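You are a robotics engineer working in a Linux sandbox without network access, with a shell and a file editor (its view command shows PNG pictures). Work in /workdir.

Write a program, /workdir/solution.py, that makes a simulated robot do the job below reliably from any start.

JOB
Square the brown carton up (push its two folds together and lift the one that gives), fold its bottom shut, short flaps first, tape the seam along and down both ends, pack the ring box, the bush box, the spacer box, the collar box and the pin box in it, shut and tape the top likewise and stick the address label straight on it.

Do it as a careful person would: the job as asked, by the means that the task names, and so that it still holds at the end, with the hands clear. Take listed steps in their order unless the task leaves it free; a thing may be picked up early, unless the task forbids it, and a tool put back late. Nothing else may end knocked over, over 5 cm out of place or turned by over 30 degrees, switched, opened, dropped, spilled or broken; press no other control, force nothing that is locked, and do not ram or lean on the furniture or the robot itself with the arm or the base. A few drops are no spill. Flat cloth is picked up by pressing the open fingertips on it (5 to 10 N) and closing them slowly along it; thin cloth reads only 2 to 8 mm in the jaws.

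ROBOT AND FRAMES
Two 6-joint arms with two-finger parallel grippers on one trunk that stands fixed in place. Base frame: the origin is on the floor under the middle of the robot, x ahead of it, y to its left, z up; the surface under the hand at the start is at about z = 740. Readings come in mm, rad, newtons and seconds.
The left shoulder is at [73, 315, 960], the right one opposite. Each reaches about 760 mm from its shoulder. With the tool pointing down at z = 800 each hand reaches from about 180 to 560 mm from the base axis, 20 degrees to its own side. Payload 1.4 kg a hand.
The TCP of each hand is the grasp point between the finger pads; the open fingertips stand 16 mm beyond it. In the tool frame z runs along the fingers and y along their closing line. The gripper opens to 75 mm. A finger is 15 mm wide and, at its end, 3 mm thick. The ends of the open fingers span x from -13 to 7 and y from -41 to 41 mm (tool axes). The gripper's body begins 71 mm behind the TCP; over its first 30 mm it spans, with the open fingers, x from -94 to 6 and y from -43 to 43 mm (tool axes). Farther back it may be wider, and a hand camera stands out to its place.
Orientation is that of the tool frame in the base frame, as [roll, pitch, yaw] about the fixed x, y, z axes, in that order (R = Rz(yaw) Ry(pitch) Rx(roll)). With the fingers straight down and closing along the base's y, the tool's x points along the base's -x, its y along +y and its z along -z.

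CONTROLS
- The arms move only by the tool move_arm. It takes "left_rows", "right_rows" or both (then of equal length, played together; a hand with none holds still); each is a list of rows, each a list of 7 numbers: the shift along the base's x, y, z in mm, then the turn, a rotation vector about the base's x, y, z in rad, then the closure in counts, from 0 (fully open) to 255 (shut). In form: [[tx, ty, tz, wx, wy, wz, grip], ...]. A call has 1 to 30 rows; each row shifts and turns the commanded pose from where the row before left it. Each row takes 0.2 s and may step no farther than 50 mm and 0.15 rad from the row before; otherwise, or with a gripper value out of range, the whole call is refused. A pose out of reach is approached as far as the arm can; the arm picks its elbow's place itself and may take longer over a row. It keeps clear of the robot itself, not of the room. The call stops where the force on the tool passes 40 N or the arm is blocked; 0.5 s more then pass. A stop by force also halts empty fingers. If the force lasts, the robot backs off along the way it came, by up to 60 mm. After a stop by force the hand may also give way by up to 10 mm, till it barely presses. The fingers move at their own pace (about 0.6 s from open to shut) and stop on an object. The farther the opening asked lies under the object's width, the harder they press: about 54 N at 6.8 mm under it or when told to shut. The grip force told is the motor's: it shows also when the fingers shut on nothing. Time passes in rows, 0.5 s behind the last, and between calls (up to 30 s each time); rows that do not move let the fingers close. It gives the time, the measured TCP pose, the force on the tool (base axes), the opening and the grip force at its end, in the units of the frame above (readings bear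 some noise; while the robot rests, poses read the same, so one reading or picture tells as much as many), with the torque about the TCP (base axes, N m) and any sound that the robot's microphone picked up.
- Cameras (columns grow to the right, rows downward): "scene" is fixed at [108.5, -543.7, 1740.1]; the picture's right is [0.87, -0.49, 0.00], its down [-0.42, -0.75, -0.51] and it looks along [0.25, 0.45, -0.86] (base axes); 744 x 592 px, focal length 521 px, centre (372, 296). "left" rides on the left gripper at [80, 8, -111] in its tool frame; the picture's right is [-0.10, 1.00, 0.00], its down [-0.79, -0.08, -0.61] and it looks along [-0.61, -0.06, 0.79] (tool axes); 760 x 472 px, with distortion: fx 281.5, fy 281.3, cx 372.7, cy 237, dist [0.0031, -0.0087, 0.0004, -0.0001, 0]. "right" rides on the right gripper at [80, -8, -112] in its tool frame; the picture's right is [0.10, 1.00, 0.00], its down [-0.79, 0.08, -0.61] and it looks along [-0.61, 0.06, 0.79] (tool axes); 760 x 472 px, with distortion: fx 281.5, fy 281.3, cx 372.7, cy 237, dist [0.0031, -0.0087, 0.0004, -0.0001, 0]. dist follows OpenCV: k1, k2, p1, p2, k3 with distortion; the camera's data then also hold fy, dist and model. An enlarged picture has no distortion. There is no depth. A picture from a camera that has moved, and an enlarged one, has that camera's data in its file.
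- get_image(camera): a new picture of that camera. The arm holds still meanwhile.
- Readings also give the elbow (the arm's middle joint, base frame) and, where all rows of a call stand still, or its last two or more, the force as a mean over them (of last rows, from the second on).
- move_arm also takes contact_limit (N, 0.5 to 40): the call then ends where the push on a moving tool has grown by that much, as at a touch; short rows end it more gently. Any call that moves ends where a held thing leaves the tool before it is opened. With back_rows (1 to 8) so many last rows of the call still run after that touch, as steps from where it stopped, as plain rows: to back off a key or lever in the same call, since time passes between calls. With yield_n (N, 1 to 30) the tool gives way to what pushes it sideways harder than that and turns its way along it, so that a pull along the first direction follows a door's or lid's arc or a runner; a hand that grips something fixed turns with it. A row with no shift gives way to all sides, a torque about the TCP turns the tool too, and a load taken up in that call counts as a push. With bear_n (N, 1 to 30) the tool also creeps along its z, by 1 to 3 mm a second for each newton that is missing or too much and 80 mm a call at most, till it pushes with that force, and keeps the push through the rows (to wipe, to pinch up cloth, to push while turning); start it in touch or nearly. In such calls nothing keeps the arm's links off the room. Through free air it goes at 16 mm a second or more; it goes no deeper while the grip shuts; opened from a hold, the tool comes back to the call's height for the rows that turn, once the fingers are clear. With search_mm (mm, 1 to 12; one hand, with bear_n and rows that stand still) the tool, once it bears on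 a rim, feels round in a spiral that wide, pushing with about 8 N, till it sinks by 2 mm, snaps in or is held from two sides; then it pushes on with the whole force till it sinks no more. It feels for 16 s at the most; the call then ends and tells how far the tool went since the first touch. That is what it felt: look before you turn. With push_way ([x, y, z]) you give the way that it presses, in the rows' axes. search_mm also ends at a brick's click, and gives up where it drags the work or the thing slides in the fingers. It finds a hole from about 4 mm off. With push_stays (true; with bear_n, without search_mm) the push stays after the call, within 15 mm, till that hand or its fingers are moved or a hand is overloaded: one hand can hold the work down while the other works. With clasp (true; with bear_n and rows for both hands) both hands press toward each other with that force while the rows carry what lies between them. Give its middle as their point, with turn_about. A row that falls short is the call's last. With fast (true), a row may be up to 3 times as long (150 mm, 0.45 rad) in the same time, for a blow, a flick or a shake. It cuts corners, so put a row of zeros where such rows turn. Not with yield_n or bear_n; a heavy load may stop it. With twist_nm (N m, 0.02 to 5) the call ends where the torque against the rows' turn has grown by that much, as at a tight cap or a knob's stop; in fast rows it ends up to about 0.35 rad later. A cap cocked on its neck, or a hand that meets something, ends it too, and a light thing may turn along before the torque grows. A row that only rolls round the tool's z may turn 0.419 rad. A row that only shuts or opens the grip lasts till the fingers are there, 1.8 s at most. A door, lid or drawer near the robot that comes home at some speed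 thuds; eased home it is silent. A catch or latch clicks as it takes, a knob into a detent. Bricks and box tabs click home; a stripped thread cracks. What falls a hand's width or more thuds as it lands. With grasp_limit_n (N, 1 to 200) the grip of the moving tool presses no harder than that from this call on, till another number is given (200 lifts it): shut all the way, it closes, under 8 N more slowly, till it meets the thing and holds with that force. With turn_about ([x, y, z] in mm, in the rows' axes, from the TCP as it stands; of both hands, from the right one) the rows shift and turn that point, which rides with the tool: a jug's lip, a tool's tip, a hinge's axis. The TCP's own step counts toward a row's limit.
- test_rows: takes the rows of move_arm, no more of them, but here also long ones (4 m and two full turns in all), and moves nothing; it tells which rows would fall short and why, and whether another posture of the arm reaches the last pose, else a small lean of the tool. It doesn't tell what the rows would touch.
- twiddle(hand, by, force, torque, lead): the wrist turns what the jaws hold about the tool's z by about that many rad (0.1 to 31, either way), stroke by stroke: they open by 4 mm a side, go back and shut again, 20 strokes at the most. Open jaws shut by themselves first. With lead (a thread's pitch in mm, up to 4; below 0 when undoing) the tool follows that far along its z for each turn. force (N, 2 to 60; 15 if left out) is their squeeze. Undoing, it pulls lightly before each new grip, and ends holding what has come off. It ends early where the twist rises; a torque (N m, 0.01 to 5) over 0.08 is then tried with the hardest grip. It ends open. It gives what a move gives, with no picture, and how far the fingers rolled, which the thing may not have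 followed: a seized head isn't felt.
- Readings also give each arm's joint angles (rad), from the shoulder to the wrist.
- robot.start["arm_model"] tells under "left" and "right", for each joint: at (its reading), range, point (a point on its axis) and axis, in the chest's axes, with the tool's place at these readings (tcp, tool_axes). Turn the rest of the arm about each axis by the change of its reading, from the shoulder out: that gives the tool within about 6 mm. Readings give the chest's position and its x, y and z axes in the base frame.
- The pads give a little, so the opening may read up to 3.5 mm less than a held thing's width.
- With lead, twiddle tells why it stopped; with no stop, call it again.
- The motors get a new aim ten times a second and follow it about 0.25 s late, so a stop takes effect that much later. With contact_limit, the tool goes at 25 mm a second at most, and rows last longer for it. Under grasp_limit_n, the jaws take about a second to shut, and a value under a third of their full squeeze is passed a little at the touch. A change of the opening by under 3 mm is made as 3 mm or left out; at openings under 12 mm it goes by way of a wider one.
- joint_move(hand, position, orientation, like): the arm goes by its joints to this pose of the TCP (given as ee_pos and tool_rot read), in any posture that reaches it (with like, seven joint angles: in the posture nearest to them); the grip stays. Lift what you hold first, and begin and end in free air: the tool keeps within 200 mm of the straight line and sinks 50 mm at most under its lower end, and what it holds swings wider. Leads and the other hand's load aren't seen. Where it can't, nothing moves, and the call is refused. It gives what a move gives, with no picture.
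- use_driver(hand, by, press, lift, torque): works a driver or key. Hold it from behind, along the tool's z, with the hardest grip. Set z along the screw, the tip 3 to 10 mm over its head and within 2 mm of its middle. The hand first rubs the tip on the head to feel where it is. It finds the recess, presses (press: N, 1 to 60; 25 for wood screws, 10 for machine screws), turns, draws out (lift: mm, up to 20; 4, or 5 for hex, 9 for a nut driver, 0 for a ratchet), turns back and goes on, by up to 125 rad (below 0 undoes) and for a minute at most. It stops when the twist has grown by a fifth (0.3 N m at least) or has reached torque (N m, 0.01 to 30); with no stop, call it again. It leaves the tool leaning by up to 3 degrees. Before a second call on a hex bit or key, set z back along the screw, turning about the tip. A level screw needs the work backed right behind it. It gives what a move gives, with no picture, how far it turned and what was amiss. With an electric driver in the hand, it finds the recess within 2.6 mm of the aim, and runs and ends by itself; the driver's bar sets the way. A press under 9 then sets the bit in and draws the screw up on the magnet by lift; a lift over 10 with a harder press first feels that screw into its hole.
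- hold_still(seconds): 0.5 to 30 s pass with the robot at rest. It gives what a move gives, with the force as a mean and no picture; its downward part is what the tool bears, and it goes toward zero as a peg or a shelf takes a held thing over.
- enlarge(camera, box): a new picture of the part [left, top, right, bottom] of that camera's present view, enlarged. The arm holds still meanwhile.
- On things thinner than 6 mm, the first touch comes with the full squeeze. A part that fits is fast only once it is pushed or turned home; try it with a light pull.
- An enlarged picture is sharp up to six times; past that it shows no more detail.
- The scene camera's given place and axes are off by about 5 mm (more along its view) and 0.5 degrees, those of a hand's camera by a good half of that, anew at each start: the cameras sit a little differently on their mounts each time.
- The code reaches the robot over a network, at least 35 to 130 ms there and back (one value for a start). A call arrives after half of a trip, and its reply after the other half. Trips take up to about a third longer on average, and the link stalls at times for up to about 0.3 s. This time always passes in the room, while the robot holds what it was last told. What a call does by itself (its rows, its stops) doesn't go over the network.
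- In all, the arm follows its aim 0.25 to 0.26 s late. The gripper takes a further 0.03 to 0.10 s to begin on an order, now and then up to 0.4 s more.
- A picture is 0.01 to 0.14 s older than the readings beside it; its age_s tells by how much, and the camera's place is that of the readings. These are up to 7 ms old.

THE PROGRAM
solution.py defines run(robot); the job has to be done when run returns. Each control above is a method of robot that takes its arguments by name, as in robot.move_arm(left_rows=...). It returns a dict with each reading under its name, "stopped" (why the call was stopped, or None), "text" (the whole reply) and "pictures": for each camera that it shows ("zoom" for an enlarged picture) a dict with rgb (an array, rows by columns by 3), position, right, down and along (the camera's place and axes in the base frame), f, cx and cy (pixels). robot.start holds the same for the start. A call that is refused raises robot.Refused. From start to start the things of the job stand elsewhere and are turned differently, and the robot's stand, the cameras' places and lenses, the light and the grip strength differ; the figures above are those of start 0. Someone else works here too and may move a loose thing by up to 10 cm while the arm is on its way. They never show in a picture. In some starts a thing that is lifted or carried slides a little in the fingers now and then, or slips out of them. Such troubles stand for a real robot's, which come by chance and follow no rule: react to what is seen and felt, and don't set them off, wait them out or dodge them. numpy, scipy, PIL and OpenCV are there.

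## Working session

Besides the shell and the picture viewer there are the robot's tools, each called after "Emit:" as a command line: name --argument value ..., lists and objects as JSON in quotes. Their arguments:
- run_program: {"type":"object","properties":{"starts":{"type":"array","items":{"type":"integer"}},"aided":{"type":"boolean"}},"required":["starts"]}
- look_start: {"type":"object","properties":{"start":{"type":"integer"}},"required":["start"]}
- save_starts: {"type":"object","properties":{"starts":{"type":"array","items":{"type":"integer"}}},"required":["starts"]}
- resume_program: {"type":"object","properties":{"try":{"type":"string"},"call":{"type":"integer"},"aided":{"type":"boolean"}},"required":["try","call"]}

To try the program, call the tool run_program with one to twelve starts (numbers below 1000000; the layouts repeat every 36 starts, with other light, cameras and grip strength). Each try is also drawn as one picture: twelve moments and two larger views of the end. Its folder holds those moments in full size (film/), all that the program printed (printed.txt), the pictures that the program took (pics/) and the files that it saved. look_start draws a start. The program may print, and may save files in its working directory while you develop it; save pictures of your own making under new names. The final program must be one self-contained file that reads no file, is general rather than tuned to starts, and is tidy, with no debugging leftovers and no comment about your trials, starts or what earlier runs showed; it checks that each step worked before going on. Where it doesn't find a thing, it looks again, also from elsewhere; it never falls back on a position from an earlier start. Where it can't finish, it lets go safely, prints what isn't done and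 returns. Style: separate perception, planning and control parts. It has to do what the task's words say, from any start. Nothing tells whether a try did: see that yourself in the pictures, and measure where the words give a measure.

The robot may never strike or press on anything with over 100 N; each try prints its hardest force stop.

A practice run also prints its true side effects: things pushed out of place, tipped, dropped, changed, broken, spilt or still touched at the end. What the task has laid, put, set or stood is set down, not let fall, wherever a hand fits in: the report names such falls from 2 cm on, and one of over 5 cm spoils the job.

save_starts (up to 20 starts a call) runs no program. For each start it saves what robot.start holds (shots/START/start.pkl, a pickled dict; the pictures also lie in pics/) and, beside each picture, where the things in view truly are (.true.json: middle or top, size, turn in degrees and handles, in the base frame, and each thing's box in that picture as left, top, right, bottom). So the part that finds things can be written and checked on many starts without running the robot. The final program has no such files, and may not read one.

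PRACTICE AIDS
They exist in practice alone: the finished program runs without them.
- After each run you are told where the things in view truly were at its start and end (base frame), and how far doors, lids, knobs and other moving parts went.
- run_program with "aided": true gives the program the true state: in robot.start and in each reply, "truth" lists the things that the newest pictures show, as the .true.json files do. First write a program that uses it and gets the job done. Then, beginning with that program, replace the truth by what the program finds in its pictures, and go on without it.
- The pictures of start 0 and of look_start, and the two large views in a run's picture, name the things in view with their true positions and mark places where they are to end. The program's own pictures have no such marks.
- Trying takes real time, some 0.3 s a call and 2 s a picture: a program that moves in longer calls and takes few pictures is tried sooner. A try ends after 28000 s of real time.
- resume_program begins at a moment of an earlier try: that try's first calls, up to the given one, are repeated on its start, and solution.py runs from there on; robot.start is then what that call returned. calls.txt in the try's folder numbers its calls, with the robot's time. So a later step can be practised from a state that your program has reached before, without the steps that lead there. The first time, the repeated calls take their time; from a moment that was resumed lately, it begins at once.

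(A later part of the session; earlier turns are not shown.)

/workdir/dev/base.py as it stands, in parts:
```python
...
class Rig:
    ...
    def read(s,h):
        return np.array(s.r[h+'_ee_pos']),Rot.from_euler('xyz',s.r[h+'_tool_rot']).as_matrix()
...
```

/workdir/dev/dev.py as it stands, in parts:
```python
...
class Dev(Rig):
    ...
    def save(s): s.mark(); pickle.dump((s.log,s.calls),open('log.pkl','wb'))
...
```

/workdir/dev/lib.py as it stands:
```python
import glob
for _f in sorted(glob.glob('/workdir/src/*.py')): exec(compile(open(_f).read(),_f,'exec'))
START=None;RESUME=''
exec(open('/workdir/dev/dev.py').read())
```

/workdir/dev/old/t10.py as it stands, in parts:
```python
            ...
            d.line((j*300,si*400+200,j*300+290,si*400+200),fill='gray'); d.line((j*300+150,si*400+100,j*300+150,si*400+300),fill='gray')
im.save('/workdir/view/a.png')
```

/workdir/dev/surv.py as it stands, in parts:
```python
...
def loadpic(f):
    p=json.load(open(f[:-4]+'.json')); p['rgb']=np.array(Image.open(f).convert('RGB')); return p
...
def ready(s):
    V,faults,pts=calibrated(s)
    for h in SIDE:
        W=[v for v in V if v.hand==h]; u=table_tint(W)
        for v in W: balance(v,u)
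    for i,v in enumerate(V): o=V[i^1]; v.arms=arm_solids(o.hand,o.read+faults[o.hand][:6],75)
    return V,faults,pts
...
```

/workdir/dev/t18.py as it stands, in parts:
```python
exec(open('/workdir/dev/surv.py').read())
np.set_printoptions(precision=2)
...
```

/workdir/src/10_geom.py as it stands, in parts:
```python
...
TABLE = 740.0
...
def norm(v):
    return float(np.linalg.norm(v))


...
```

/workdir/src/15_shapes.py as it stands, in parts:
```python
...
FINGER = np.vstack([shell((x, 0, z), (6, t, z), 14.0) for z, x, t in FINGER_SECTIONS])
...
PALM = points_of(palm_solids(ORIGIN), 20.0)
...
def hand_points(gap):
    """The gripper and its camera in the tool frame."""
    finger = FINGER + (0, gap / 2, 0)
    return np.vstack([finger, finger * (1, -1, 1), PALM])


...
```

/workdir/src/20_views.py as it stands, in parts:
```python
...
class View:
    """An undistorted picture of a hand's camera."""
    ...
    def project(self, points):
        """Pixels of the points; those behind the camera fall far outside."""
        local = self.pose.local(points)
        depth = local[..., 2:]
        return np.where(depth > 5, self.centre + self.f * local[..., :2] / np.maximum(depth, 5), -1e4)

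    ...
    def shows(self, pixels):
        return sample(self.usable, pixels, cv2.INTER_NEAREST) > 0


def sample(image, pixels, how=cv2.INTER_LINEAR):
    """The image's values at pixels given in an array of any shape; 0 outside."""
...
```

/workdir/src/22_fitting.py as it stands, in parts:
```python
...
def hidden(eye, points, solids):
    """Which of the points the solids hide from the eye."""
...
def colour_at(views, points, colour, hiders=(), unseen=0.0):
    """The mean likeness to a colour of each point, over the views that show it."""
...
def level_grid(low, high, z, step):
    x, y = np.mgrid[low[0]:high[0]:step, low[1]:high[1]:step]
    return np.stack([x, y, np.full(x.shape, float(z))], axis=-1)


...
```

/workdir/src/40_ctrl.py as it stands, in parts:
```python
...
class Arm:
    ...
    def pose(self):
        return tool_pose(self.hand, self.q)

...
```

```bash
cd /workdir; for e in e1 e2 e3 e4 e5; do echo "#### $e"; cat dev/$e.py; done
```

```text
#### e1
@guarded
def run(g):
    U={**SHUT_FLAPS,'near':45,'far':45}
    W=TW(g,true_carton(g,U,SHUT_FLAPS,-1)); M=Mover(g,W); print(W.carton.pose.p)
    M.carry(slide_path(W.carton,flat_pose(465,-55,32,W.carton.pose.p[2])),(0,15),11); g.mark('shifted')
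    g.see(vec(400,-200,780),330); W.carton=true_carton(g,U,SHUT_FLAPS,-1); print(W.carton.pose.p,W.carton.pose.yaw)
    G=gun_pose(g); P=G@TAPE_GRASP; g.jaws(right=50); M.travel(right=P.shifted(0,0,60)); M.move(70,right=P); g.settle('right'); g.jaws(3,right=0)
    W.held.add('gun'); a=g['right']; a.load=(GUN_WEIGHT,TAPE_GRASP.inverse().at(GUN_MIDDLE)); a.carried=gun_solids(TAPE_GRASP.inverse())
    M.move(80,right=P.shifted(0,0,70)); T=Taper(M,TAPE_GRASP); g.jaws(left=72)
    M.travel(right=T.hand(-215,-20,-20),left=roof_pose(T.seam,10,95)); M.move(80,left=roof_pose(T.seam,0,68)); g.settle(*SIDE); g.see(T.seam.p,200); g.mark('over')
    for z,f,gap in ((27,5,72),(6,9,60),(1,11,36)):
        g['left'].grip=closure(gap); M.move(50,push={'left':pressing(-f*UP)},rest=1,left=roof_pose(T.seam,0,z))
    T.prop,T.weight=g['left'].aim,11; g.see(T.seam.p,200); g.mark('held')
    T.roll((-160,-TAB,-15),speed=70); g.settle('right'); g.mark('ready')
    for F in (2,3,4,5,6,7):
        heard=T.roll((-WALL,-TAB,-15),push=(F,0),rest=1); print(F,T.roller,heard); T.anchor(0,-WALL)
        if heard: break
    g.mark('stuck')
    T.roll((-WALL,-10,-15),push=(F+.5,0)); print(T.roller); T.anchor(0,-WALL); g.see(T.seam.at(-60,0,0),170)
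    T.roll((-WALL-3,-8,-15),(-WALL,18,-15),(-98,20,-15),speed=50); print(T.roller)
    for F in (2,3,4,5,6):
        heard=T.roll((-100,12,-12),push=(0,-F),rest=1); print(F,T.roller,heard)
        if heard: break
    T.roll((-50,12,-10),push=(.5,-F-.5)); print(T.roller); g.see(T.seam.at(-60,0,0),170); g.mem['seam']=T.seam; g.mark('run')
#### e2
@guarded
def run(g):
    W=TW(g,true_carton(g,SHUT_FLAPS,SHUT_FLAPS,-1)); M=Mover(g,W); W.held.add('gun'); T=Taper(M,TAPE_GRASP); T.seam=g.mem['seam']; S=T.seam
    print({k:v for k,v in g.T['leaflet'].items()} if 'leaflet' in g.T else '')
    M.move(70,left=[roof_pose(S,6,12),roof_pose(S,40,45)]); g['left'].grip=closure(10)
    M.travel(left=tool_pose('left',vec(-45,10,95,45,88,50))); g.mark('free')
    T.roll((0,12,0),(60,12,15),(113,12,30),push=(.5,-6.5),speed=45); print(T.roller); T.anchor(2,12)
    T.roll((115,18,30),(142,17,50),(146,-14,62),speed=45); g.settle('right'); print(T.roller); g.see(S.p,200); g.mark('round')
    R=g['right'].body._replace(q=solve_arm('right',T.hand(132,-TAB,62))[0])
    P=best_prop(S,body_solids(R)+body_solids(g['right'].body)); print(S.local(P.at(TIP)),solve_arm('left',P))
    M.travel(left=P.shifted(0,0,25)); T.prop,T.weight=P,11
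    T.roll((138,-14,62),rest=1); g.see(S.p,200); g.mark('propped')
    for F in (3,4,5,6,7):
        heard=T.roll((WALL,-14,62),push=(-F,0),rest=1); print(F,T.roller,heard); T.anchor(0,WALL)
        if heard: break
    T.roll((WALL,-TAB,62),push=(-F-.7,0)); print(T.roller); g.see(S.p,200); g.mark('stuck')
    T.roll((WALL+6,-TAB,62)); M.move(60,left=P.shifted(0,0,30)); T.prop=None
    M.travel(left=tool_pose('left',vec(-45,10,95,45,88,50)))
    T.roll((190,-10,58),(200,60,45),speed=80); g.see(S.p,200)
    M.travel(right=T.hand(-150,120,0)); W.held.clear()
    G=flat_pose(325,-330,-82,769); P=G@TAPE_GRASP; W.held.add('gun'); M.travel(right=P.shifted(0,0,50)); M.move(60,right=P.shifted(0,0,-1)); g['right'].load=None; g['right'].carried=[]
    M.move(right=P); g.jaws(3,right=50); M.move(right=P.shifted(0,0,70)); g.see(vec(420,-150,800),330); W.held.clear(); g.mark('gun down')
    M.travel(left=look_pose(S.at(124,0,-30),S.at(280,0,70))); g.shot('left')
#### e3
def pinch(F,x,z,pitch,roll=1): return F@placed((x,0,z),axes((cos(pitch),0,-sin(pitch)),(0,roll,0)),TIP)
@guarded
def run(g):
    W=TW(g,true_carton(g,SHUT_FLAPS,SHUT_FLAPS,-1)); M=Mover(g,W); t=g.T['address label']; print(t,g.T['label feeder'])
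    F=flat_pose(*t['centre'][:2],t['yaw']+90,t['centre'][2]); g.mem['F']=F
    for r in (1,-1): print(r,solve_arm('left',pinch(F,-42,0,20,r)),room_at('left',solve_arm('left',pinch(F,-42,0,20,r))[0],hand_points(24),W.solids('feeder')))
    g.jaws(left=26); M.travel(left=pinch(F,-85,2,20)); g.settle('left'); g.shot('left'); g.zoom(F.at(-40,0,0),110)
    M.move(40,left=pinch(F,-42,-2,20)); g.settle('left'); g.shot('left'); g.mark('around')
    g.jaws(3,left=0); g.shot('left'); print(g['left'].opening); g.mark('pinched')
    for x,z in ((-60,5),(-100,12),(-150,20),(-190,50)):
        M.move(50,left=pinch(F,x,z,20)); g.shot('left'); print(g['left'].force,g.T['address label']['centre'])
    g.zoom(F.at(-130,0,30),140); g.mark('off')
#### e4
def pinch(F,x,z,pitch,roll=1): return F@placed((x,0,z),axes((cos(pitch),0,-sin(pitch)),(0,roll,0)),TIP)
def dab(L,x,y,z,lean=25): return L@placed((x,y,z),axes((-sin(lean),0,-cos(lean)),(1,0,0)),(0,0,16))
@guarded
def run(g):
    W=TW(g,true_carton(g,SHUT_FLAPS,SHUT_FLAPS,-1)); M=Mover(g,W); S=W.carton.seam; print(S.p)
    L=S@Pose(vec(0,42,0),rot_z(180)); g.mem['L']=L
    def tell(): 
        t=g.T['address label']; print('label',L.local(t['centre']),wrap(t['yaw']+90-L.yaw,180),t['size'],t['tilt'],vec(*t['foot_top_z'])-L.p[2],g['left'].force)
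    g['left'].carried=[block(ORIGIN,(-38,-45,0),(38,45,110))]
    M.travel(left=pinch(L,-42,90,20),right=dab(L,130,0,70)); g['left'].carried=[]; g.settle('left'); g.zoom(L.p,130); tell(); g.shot('right'); g.mark('over')
    for z in (60,45,30,15):
        M.move(40,left=pinch(L,-42,z,20)); g.settle('left'); g.zoom(L.p,130); tell()
    g.shot('right'); g.shot('left')
    M.move(40,left=pinch(L,-42,8,28)); g.settle('left'); g.zoom(L.p,130); tell(); g.mark('low')
    g.jaws(right=0); M.move(80,right=dab(L,42,0,20)); g.settle('right')
    M.move(30,push={'right':pressing(-5*UP)},rest=2,right=dab(L,42,0,0)); print(L.local(g['right'].pose.at(TIP))); g.zoom(L.p,130); tell(); g.mark('pressed')
#### e5
def pinch(F,x,z,pitch,roll=1): return F@placed((x,0,z),axes((cos(pitch),0,-sin(pitch)),(0,roll,0)),TIP)
def dab(L,x,y,z,lean=25): return L@placed((x,y,z),axes((-sin(lean),0,-cos(lean)),(1,0,0)),(0,0,16))
@guarded
def run(g):
    W=TW(g,true_carton(g,SHUT_FLAPS,SHUT_FLAPS,-1)); M=Mover(g,W); S=W.carton.seam; L=g.mem['L']
    def tell(): 
        t=g.T['address label']; print('label',L.local(t['centre']),wrap(t['yaw']+90-L.yaw,180),t['size'],t['tilt'],vec(*t['foot_top_z'])-L.p[2],g['left'].force)
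    M.move(40,right=[dab(L,42,0,12),dab(L,5,0,14,35)]); g.zoom(L.p,110); tell()
    M.move(30,push={'right':pressing(-6*UP)},rest=2,right=dab(L,5,0,0,35)); g.zoom(L.p,110); tell()
    g.jaws(2,left=9); g.zoom(L.p,110); tell(); g.mark('opened')
    for x,z in ((-55,10),(-70,12),(-100,20)):
        M.move(30,left=pinch(L,x,z,28)); g.zoom(L.p,110); tell()
    M.move(left=pinch(L,-190,70,28)); g.mark('away')
    M.move(40,right=[dab(L,5,0,14,35),dab(L,-38,0,25,35)]); g.zoom(L.p,110); tell()
    M.move(30,push={'right':pressing(-6*UP)},rest=2,right=dab(L,-38,0,0,35)); g.zoom(L.p,110); tell()
    M.move(40,right=[dab(L,-38,0,25,35)]); M.move(right=dab(L,130,0,70,35)); g.zoom(L.p,110); tell(); g.shot('left'); g.mark('done')
```

```bash
cd /workdir; cat dev/lay.py; ls view | head -80; ls -la view | wc -l
```

```text
exec(open('/workdir/dev/lib.py').read())
import json
def layout(s):
    T={}
    for c in ('scene','left','right'):
        t=json.load(open(f'/workdir/shots/{s}/pics/000_{c}.true.json'))
        for x in (t if isinstance(t,list) else t['things']): T[x['name']]=x
    return T
if __name__=='__main__':
  tiles=[]
  for s in range(36):
    T=layout(s); im=np.full((330,620,3),255,np.uint8)
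    px=lambda P: np.int32(np.c_[(620-P[:,1])*0.48,(790-P[:,0])*0.48])
    def rect(c,yaw,l,w,col,off=(0,0)):
        K=flat_pose(c[0],c[1],yaw); P=K.at(np.array([[a*l/2+off[0],b*w/2+off[1],0] for a,b in((1,1),(1,-1),(-1,-1),(-1,1))])); cv2.polylines(im,[px(P)],True,col,2)
    for k,t in T.items():
        if k=='brown carton': rect(t['centre'],t['yaw']+90,272,410,(30,90,150),(0,-85)); rect(t['centre'],t['yaw']+90,101,240,(30,90,150))
        elif 'box' in k: rect(t['centre'],t['yaw'],t['size'][0],t['size'][1],dict(ring=(255,0,0),bush=(0,200,230),spacer=(0,160,0),collar=(130,130,130),pin=(0,0,255))[k.split()[0]])
        elif 'label' in k: rect(t['centre'],t['yaw'],120,140,(0,0,0))
        elif 'gun' in k:
            rect(t['centre'],t['yaw'],125,20,(0,0,200),(-90,-17.5)); K=flat_pose(*t['centre'][:2],t['yaw'])
            cv2.circle(im,tuple(px(K.at(38,8.5,0)[None])[0].tolist()),26,(0,120,255),2); cv2.circle(im,tuple(px(K.at(142,-50,0)[None])[0].tolist()),6,(0,0,0),2)
        elif 'spool' in k or 'pad' in k: rect(t['centre'],t['yaw'],t['size'][0],t['size'][1],(200,200,200))
    dx=T['twine spool']['centre'][0]-560 if 'twine spool' in T else T['delivery note pad']['centre'][0]-480 if 'delivery note pad' in T else None
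    dy=T['twine spool']['centre'][1]+520 if 'twine spool' in T else T['delivery note pad']['centre'][1]-520 if 'delivery note pad' in T else None
    if dx is not None:
        cv2.polylines(im,[px(np.array([[210+dx,700],[210+dx,-700]]))],False,(90,90,90),1); cv2.polylines(im,[px(np.array([[650+dx,200+dy],[650+dx,-200+dy]]))],False,(90,90,90),3)
    for y in(300,-300): cv2.circle(im,tuple(px(np.array([[120,y]]))[0].tolist()),6,(0,0,0),-1)
    cv2.putText(im,f'{s} {dx} {dy}',(5,20),0,0.7,(0,0,0),2); im[-1]=0; im[:,-1]=0; tiles.append(im)
  for k in range(2):
    cv2.imwrite(f'/workdir/view/lay{k}.png',np.vstack([np.hstack(tiles[18*k+3*i:18*k+3*i+3]) for i in range(6)]))
a.png
found12.pkl
found13.pkl
found14.pkl
found16.pkl
found17.pkl
found18.pkl
found19.pkl
found21.pkl
found22.pkl
found23.pkl
found6.pkl
lay0.png
lay1.png
m.png
m1.png
m2.png
scenes0.png
scenes1.png
scenes2.png
z11.png
z6.png
z9.png
26
```

View /workdir/start0/pics/000_scene.png

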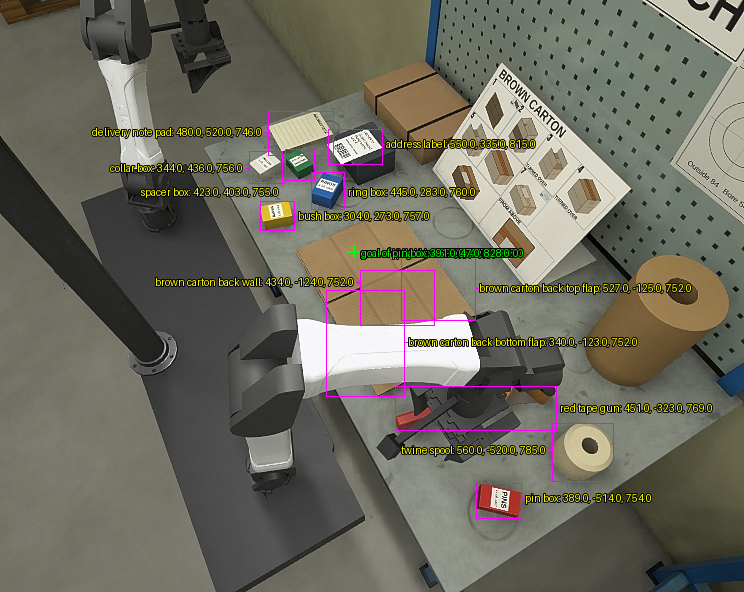

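View /workdir/view/lay0.png

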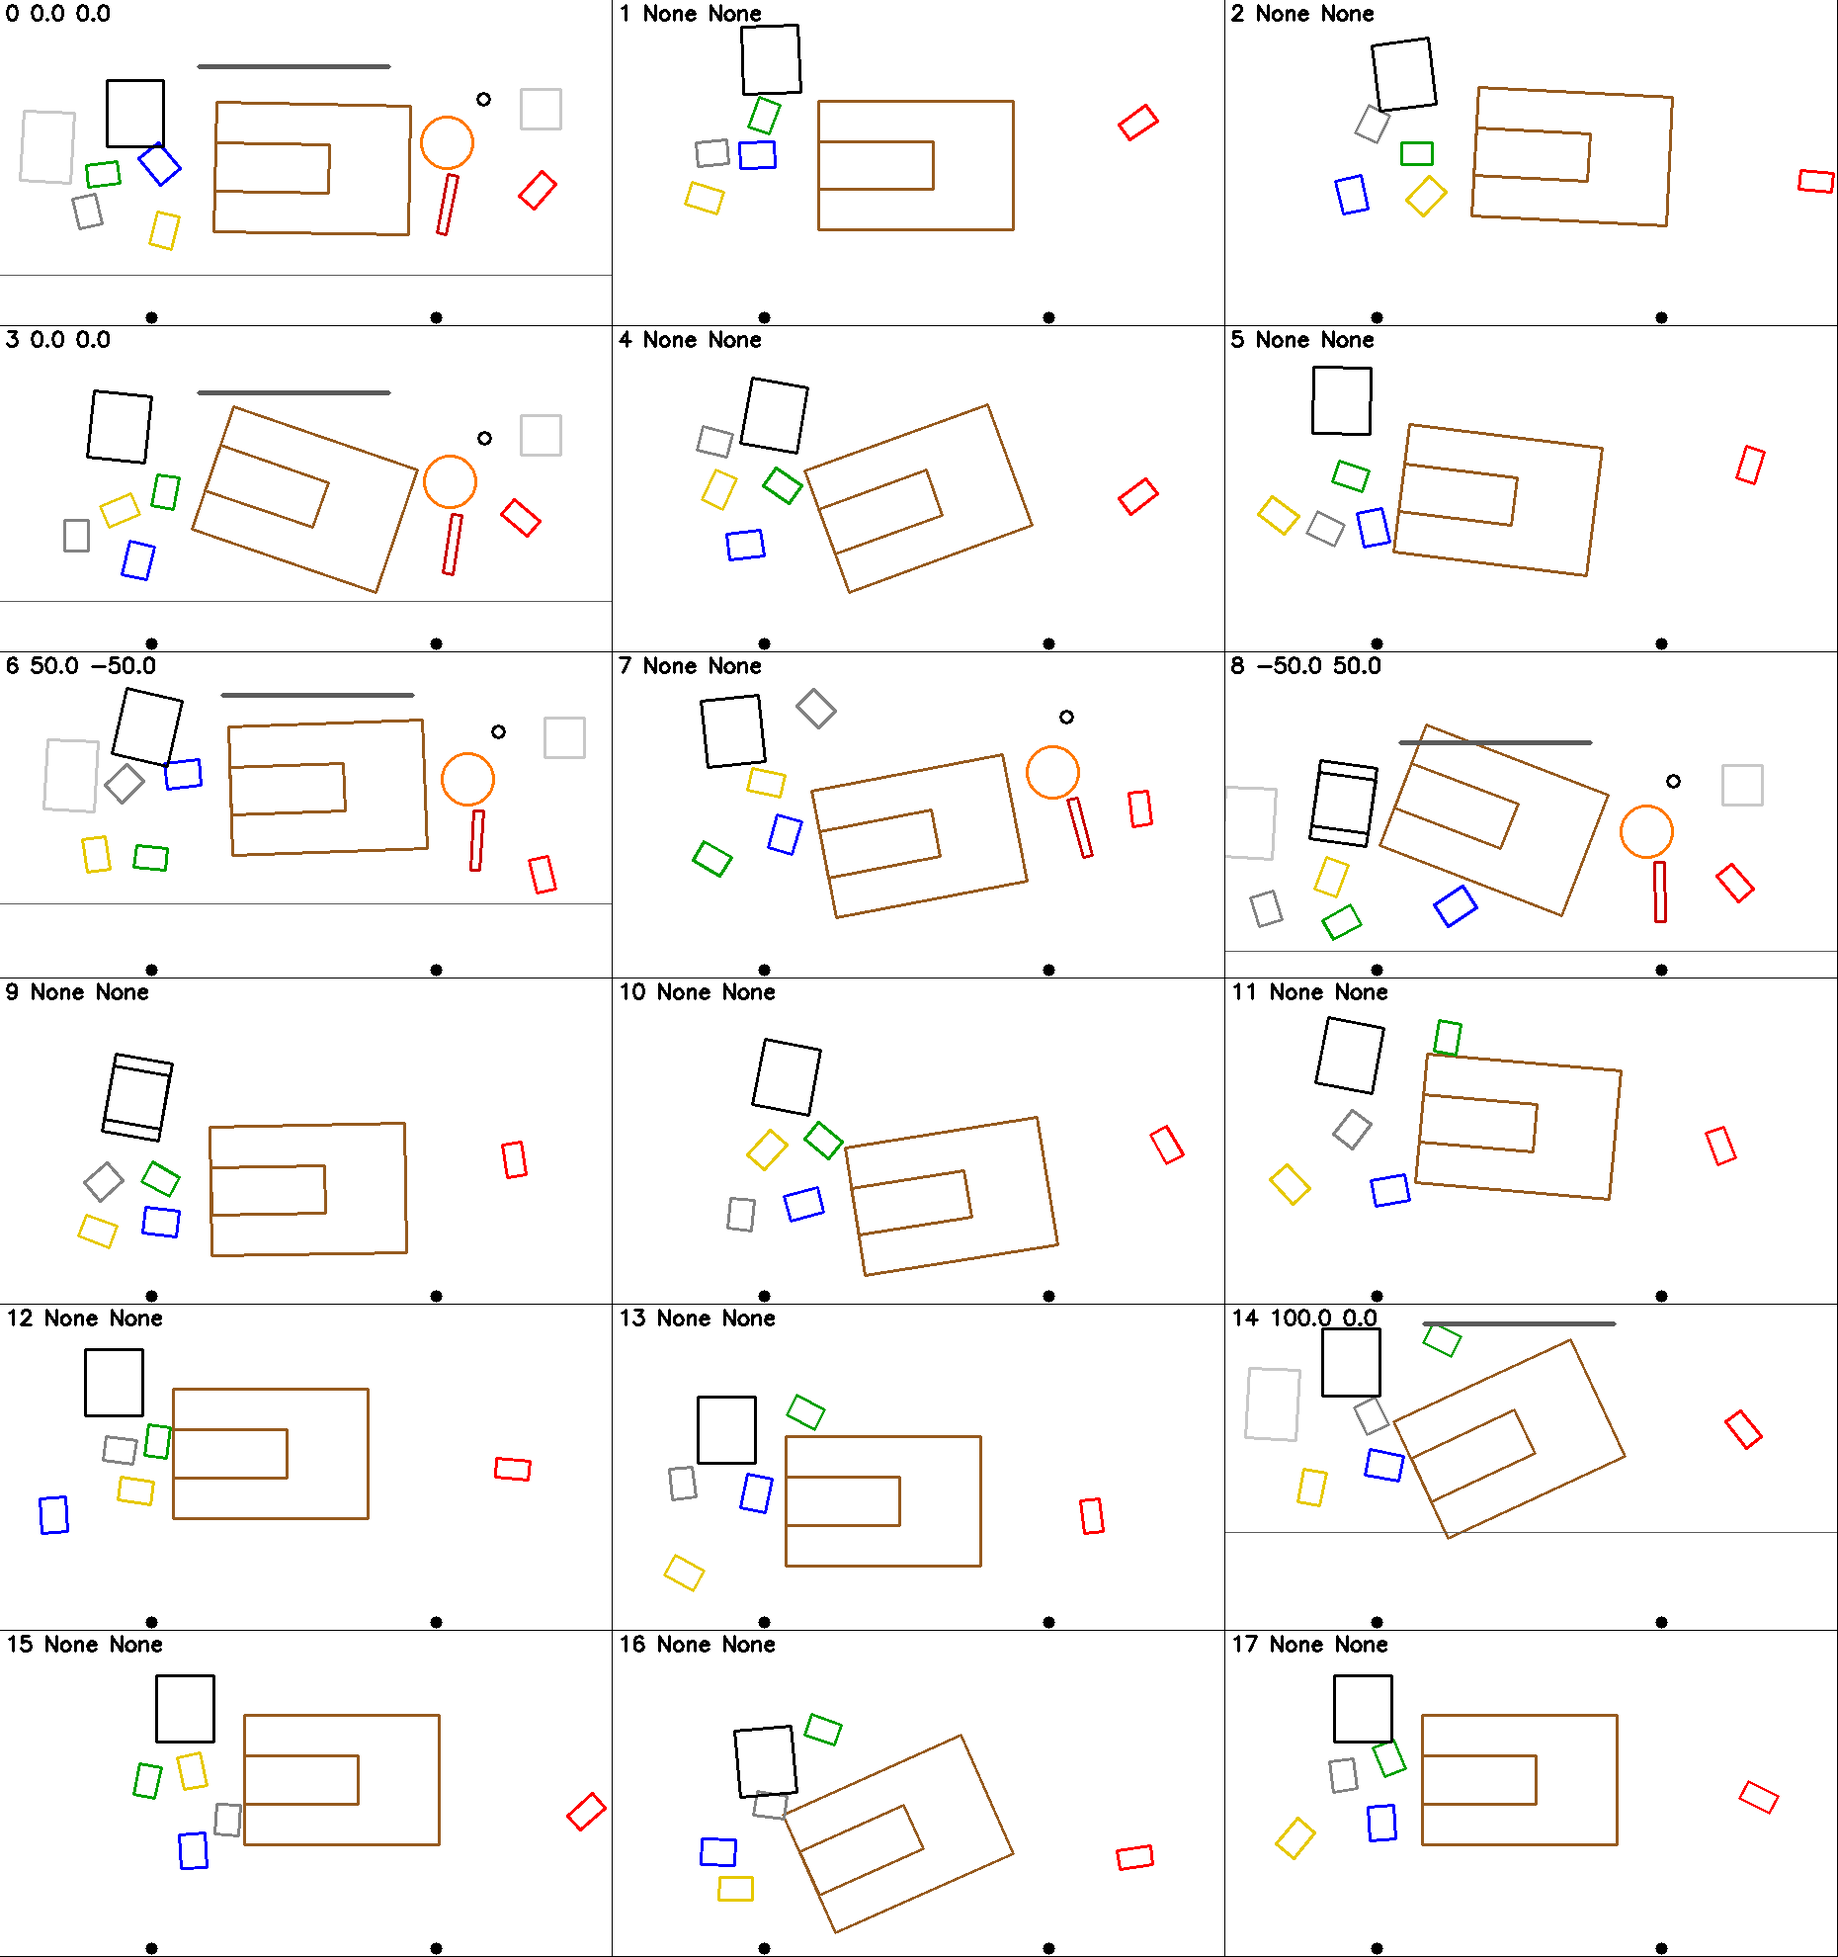

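View /workdir/view/lay1.png

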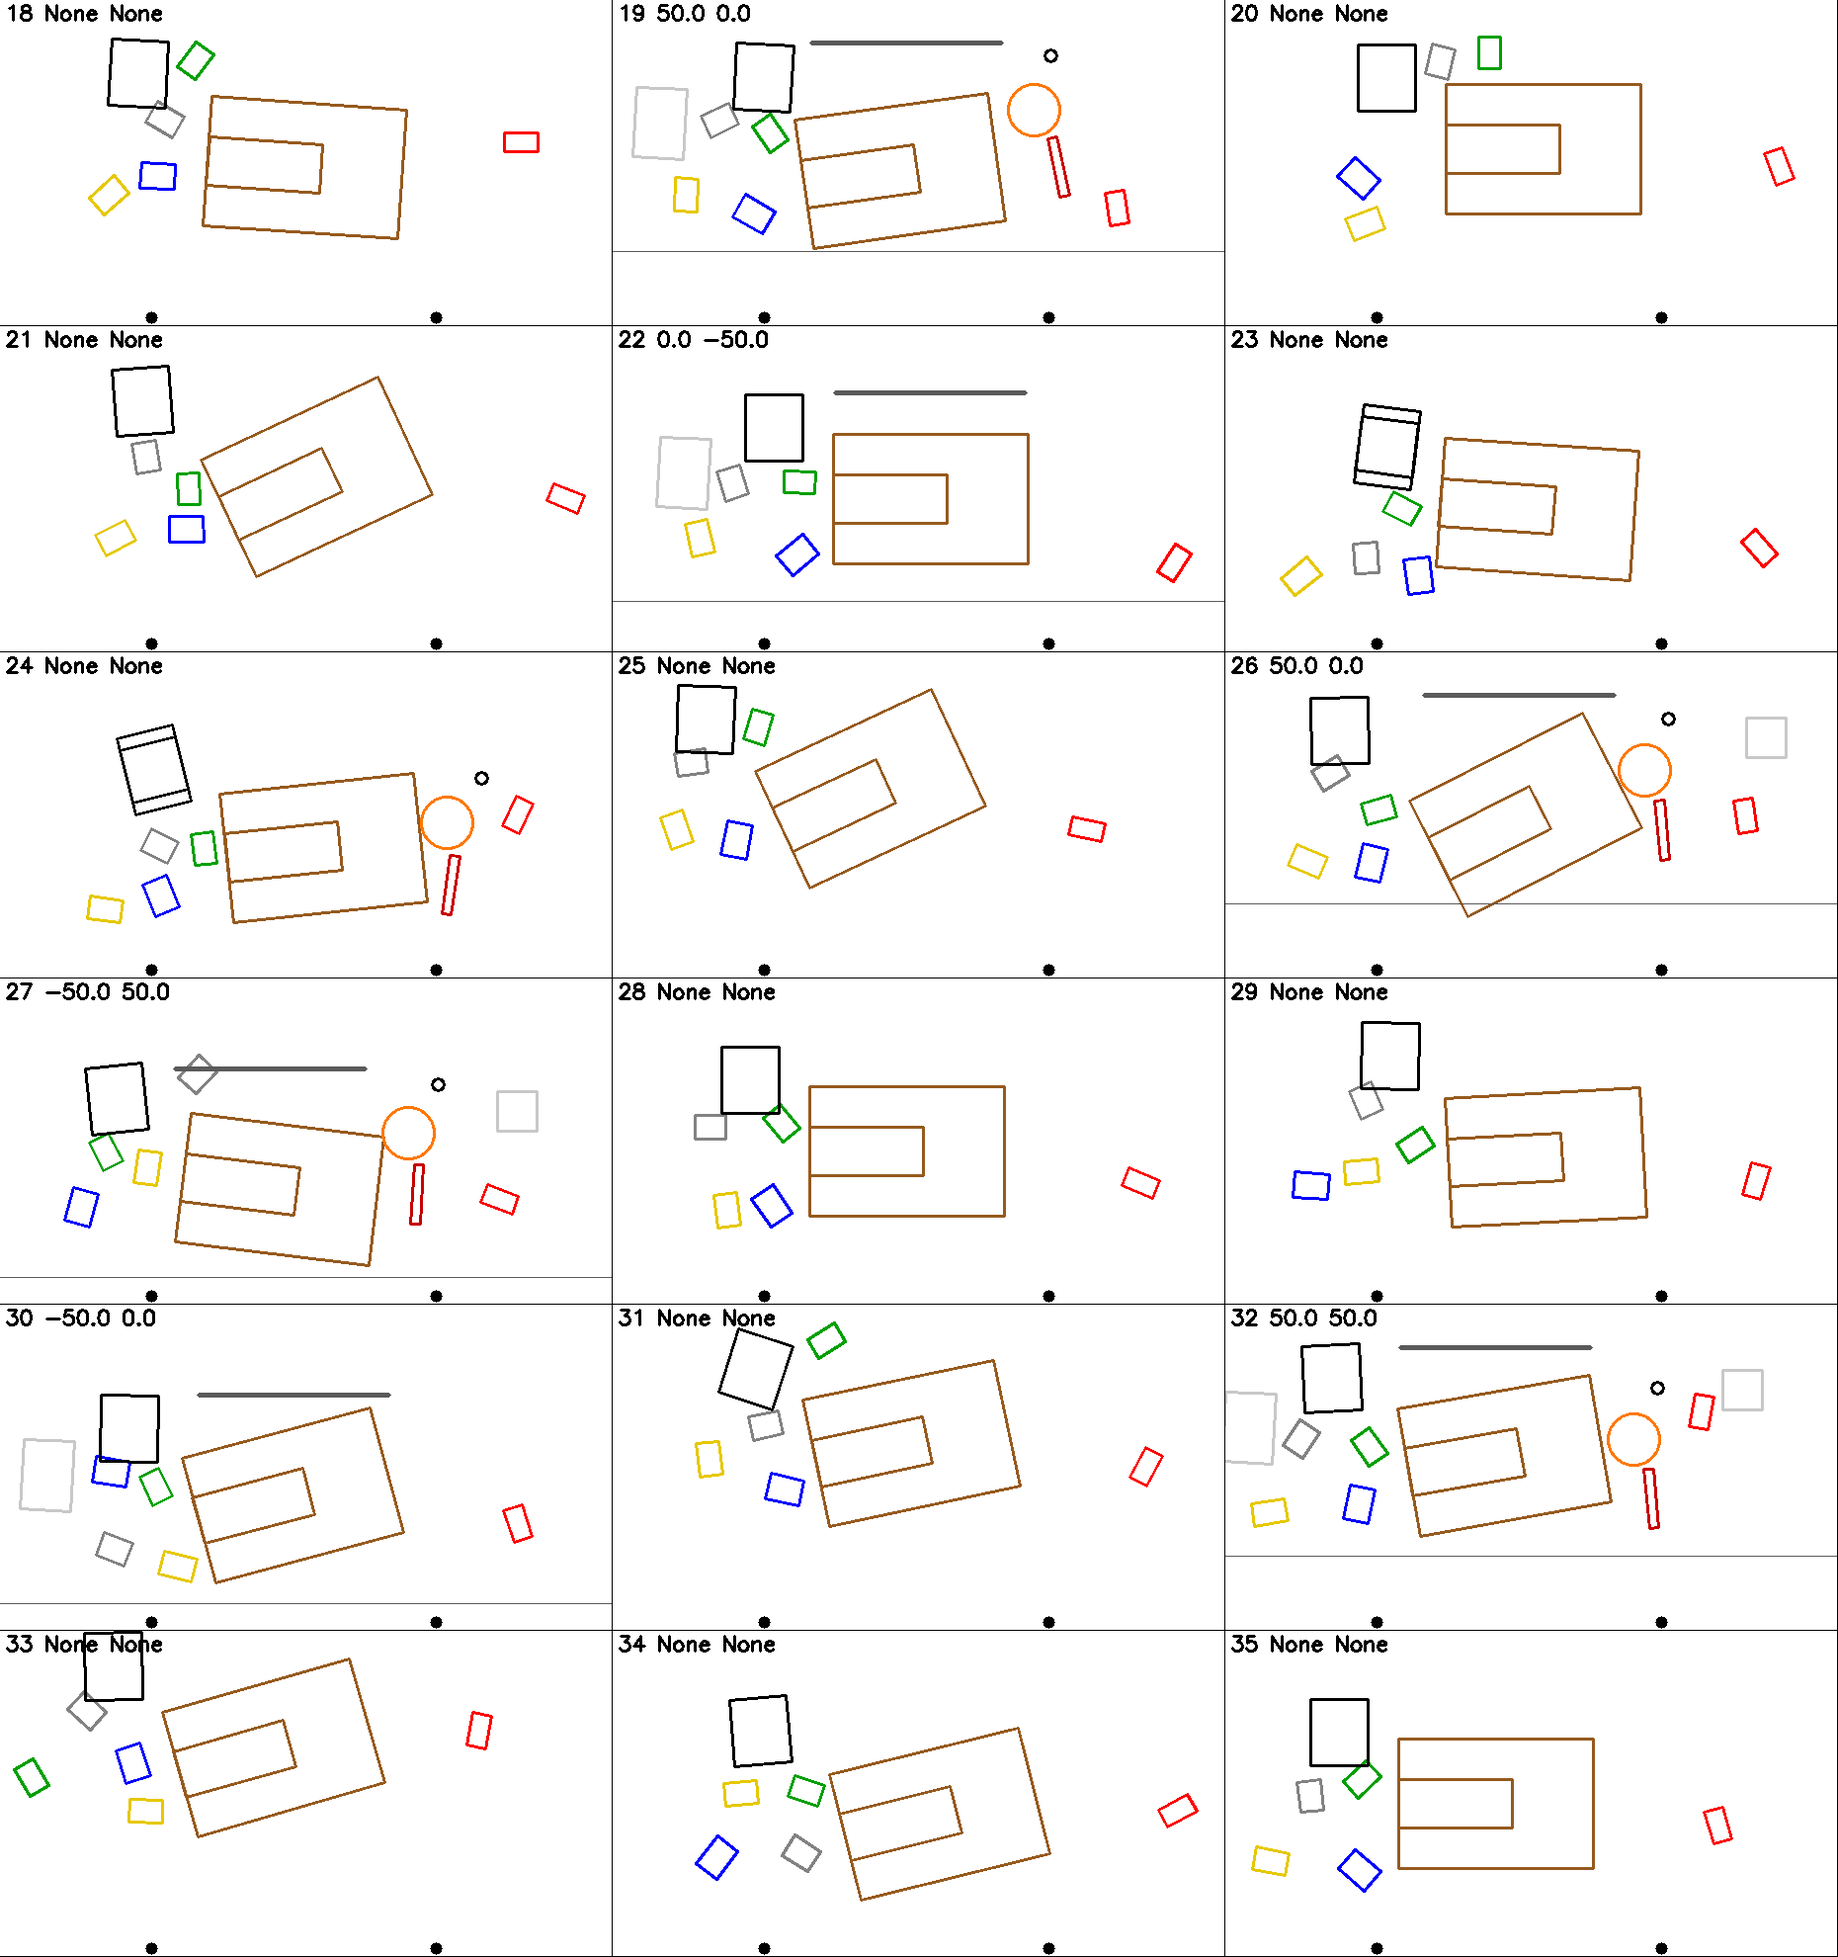

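```bash
cd /workdir; cat > dev/t21.py <<'E'
exec(open('/workdir/dev/surv.py').read())
tiles=[]
for s in map(int,sys.argv[1:]):
    V,f,pts=ready(s); G=level_grid((100,-720),(860,720),TABLE,3)
    S=[];Wt=[]
    for v in V:
        px=v.project(G); ok=v.shows(px)&~hidden(v.pose.p,G,v.arms); sight=v.pose.p-G; ok&=sight[...,2]/np.linalg.norm(sight,axis=-1)>.35
        c=sample(v.shades,px); c[~ok]=np.nan; S.append(c)
    import warnings; warnings.simplefilter('ignore')
    m=np.nan_to_num(np.nanmedian(S,axis=0)); im=np.clip(m*140,0,255).astype(np.uint8)
    t=colour_at(V,G,'table'); im2=np.repeat((t*255).astype(np.uint8)[...,None],3,2)
    for p in pts:
        if p[2]>TABLE+20 and 100<p[0]<860 and abs(p[1])<720: cv2.circle(im2,(int((p[1]+720)/3),int((p[0]-100)/3)),1,(255,int(min(255,p[2]-TABLE)),0),-1)
    tiles.append(np.hstack([im[::-1,::-1],im2[::-1,::-1]]))
Image.fromarray(np.vstack([np.hstack(tiles[i:i+2]) for i in range(0,len(tiles),2)])).save('view/a.png')
E
python3 dev/t21.py 8 12 14 17 21 23
```

```text
(no output)
```

View /workdir/view/a.png

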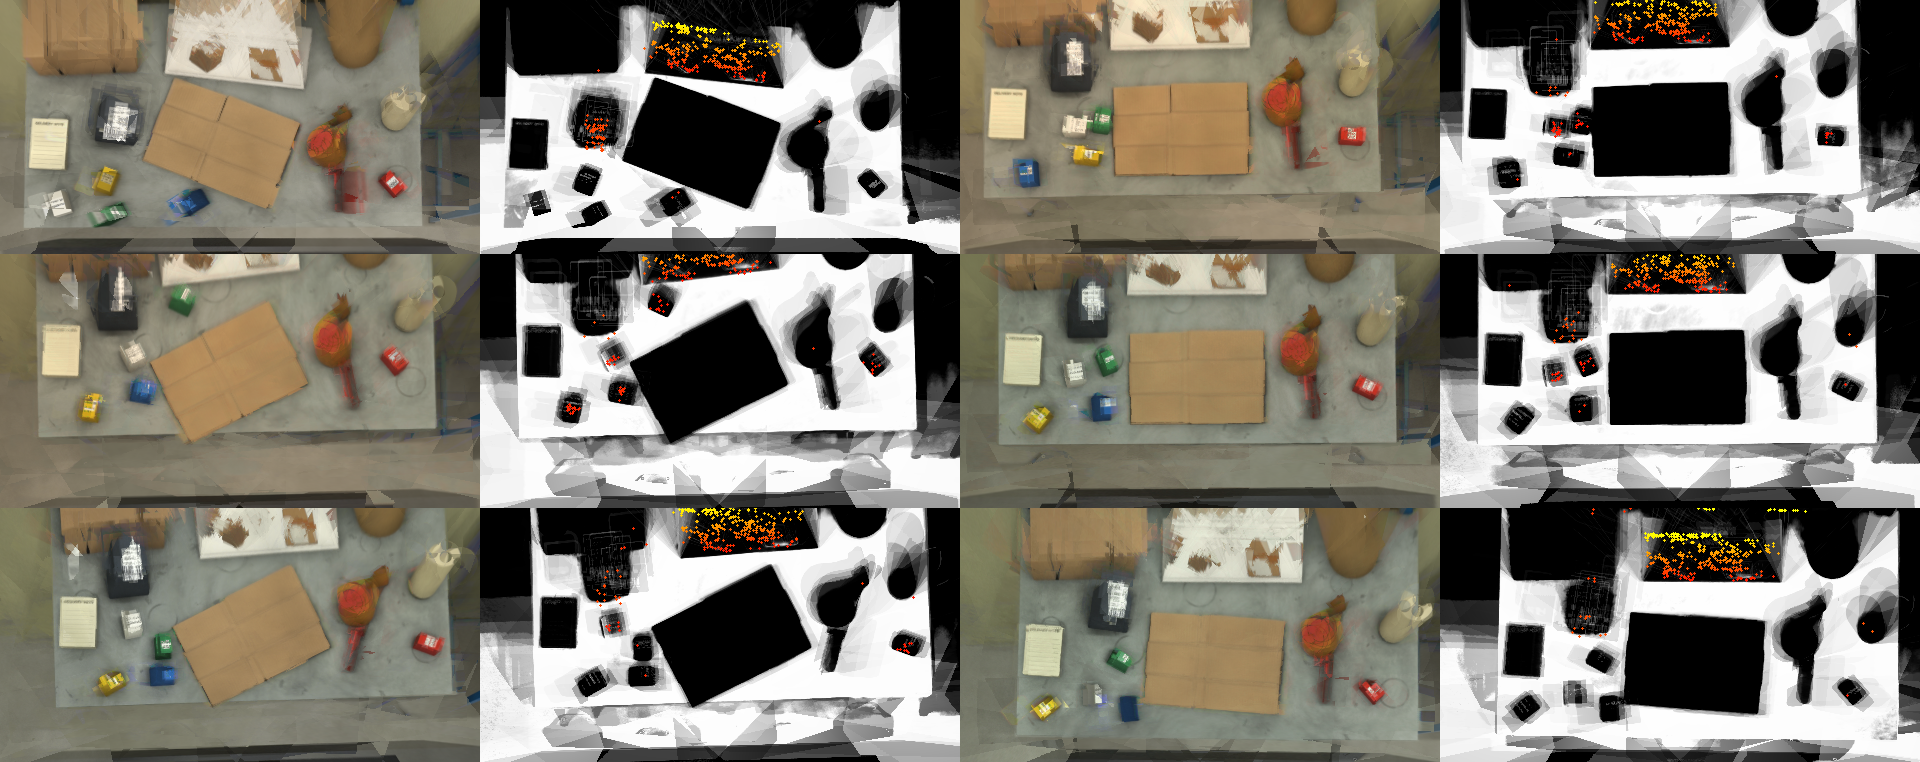

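```bash
cd /workdir; ls runs/05[0-3]*/pics | head -40; cat > dev/t22.py <<'E'
exec(open('/workdir/dev/surv.py').read())
V,f,pts=ready(12); out=[]
L=[(V[10].file,75),(V[11].file,75)]+[(a,float(b)) for a,b in zip(sys.argv[1::2],sys.argv[2::2])]
for fn,gap in L:
    h='left' if 'left' in fn else 'right'; v0=[v for v in V if v.hand==h][0]; v=View(h,loadpic(fn),v0.read,v0.bend); v.pose=v0.mount; im=v.rgb.copy()
    for p in v.project(hand_points(gap)[:2*len(FINGER)]): cv2.circle(im,tuple(np.int32(p).tolist()),2,(255,0,0),-1)
    for p in v.project(PALM): cv2.circle(im,tuple(np.int32(np.clip(p,-999,999)).tolist()),2,(0,255,0),-1)
    out.append(im)
Image.fromarray(np.vstack([np.hstack(out[i:i+2]) for i in range(0,len(out),2)])).save('view/a.png')
E
python3 dev/t22.py
```

```text
runs/050_start6/pics:
547_zoom.json
547_zoom.png
550_zoom.json
550_zoom.png
553_zoom.json
553_zoom.png
557_zoom.json
557_zoom.png
560_zoom.json
560_zoom.png
563_zoom.json
563_zoom.png
565_zoom.json
565_zoom.png

runs/051_start6/pics:
496_zoom.json
496_zoom.png
507_zoom.json
507_zoom.png
521_zoom.json
521_zoom.png
525_zoom.json
525_zoom.png
534_zoom.json
534_zoom.png
543_zoom.json
543_zoom.png

runs/052_start6/pics:
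544_zoom.json
544_zoom.png
553_zoom.json
553_zoom.png
556_zoom.json
556_zoom.png
560_zoom.json
560_zoom.png
566_zoom.json
```

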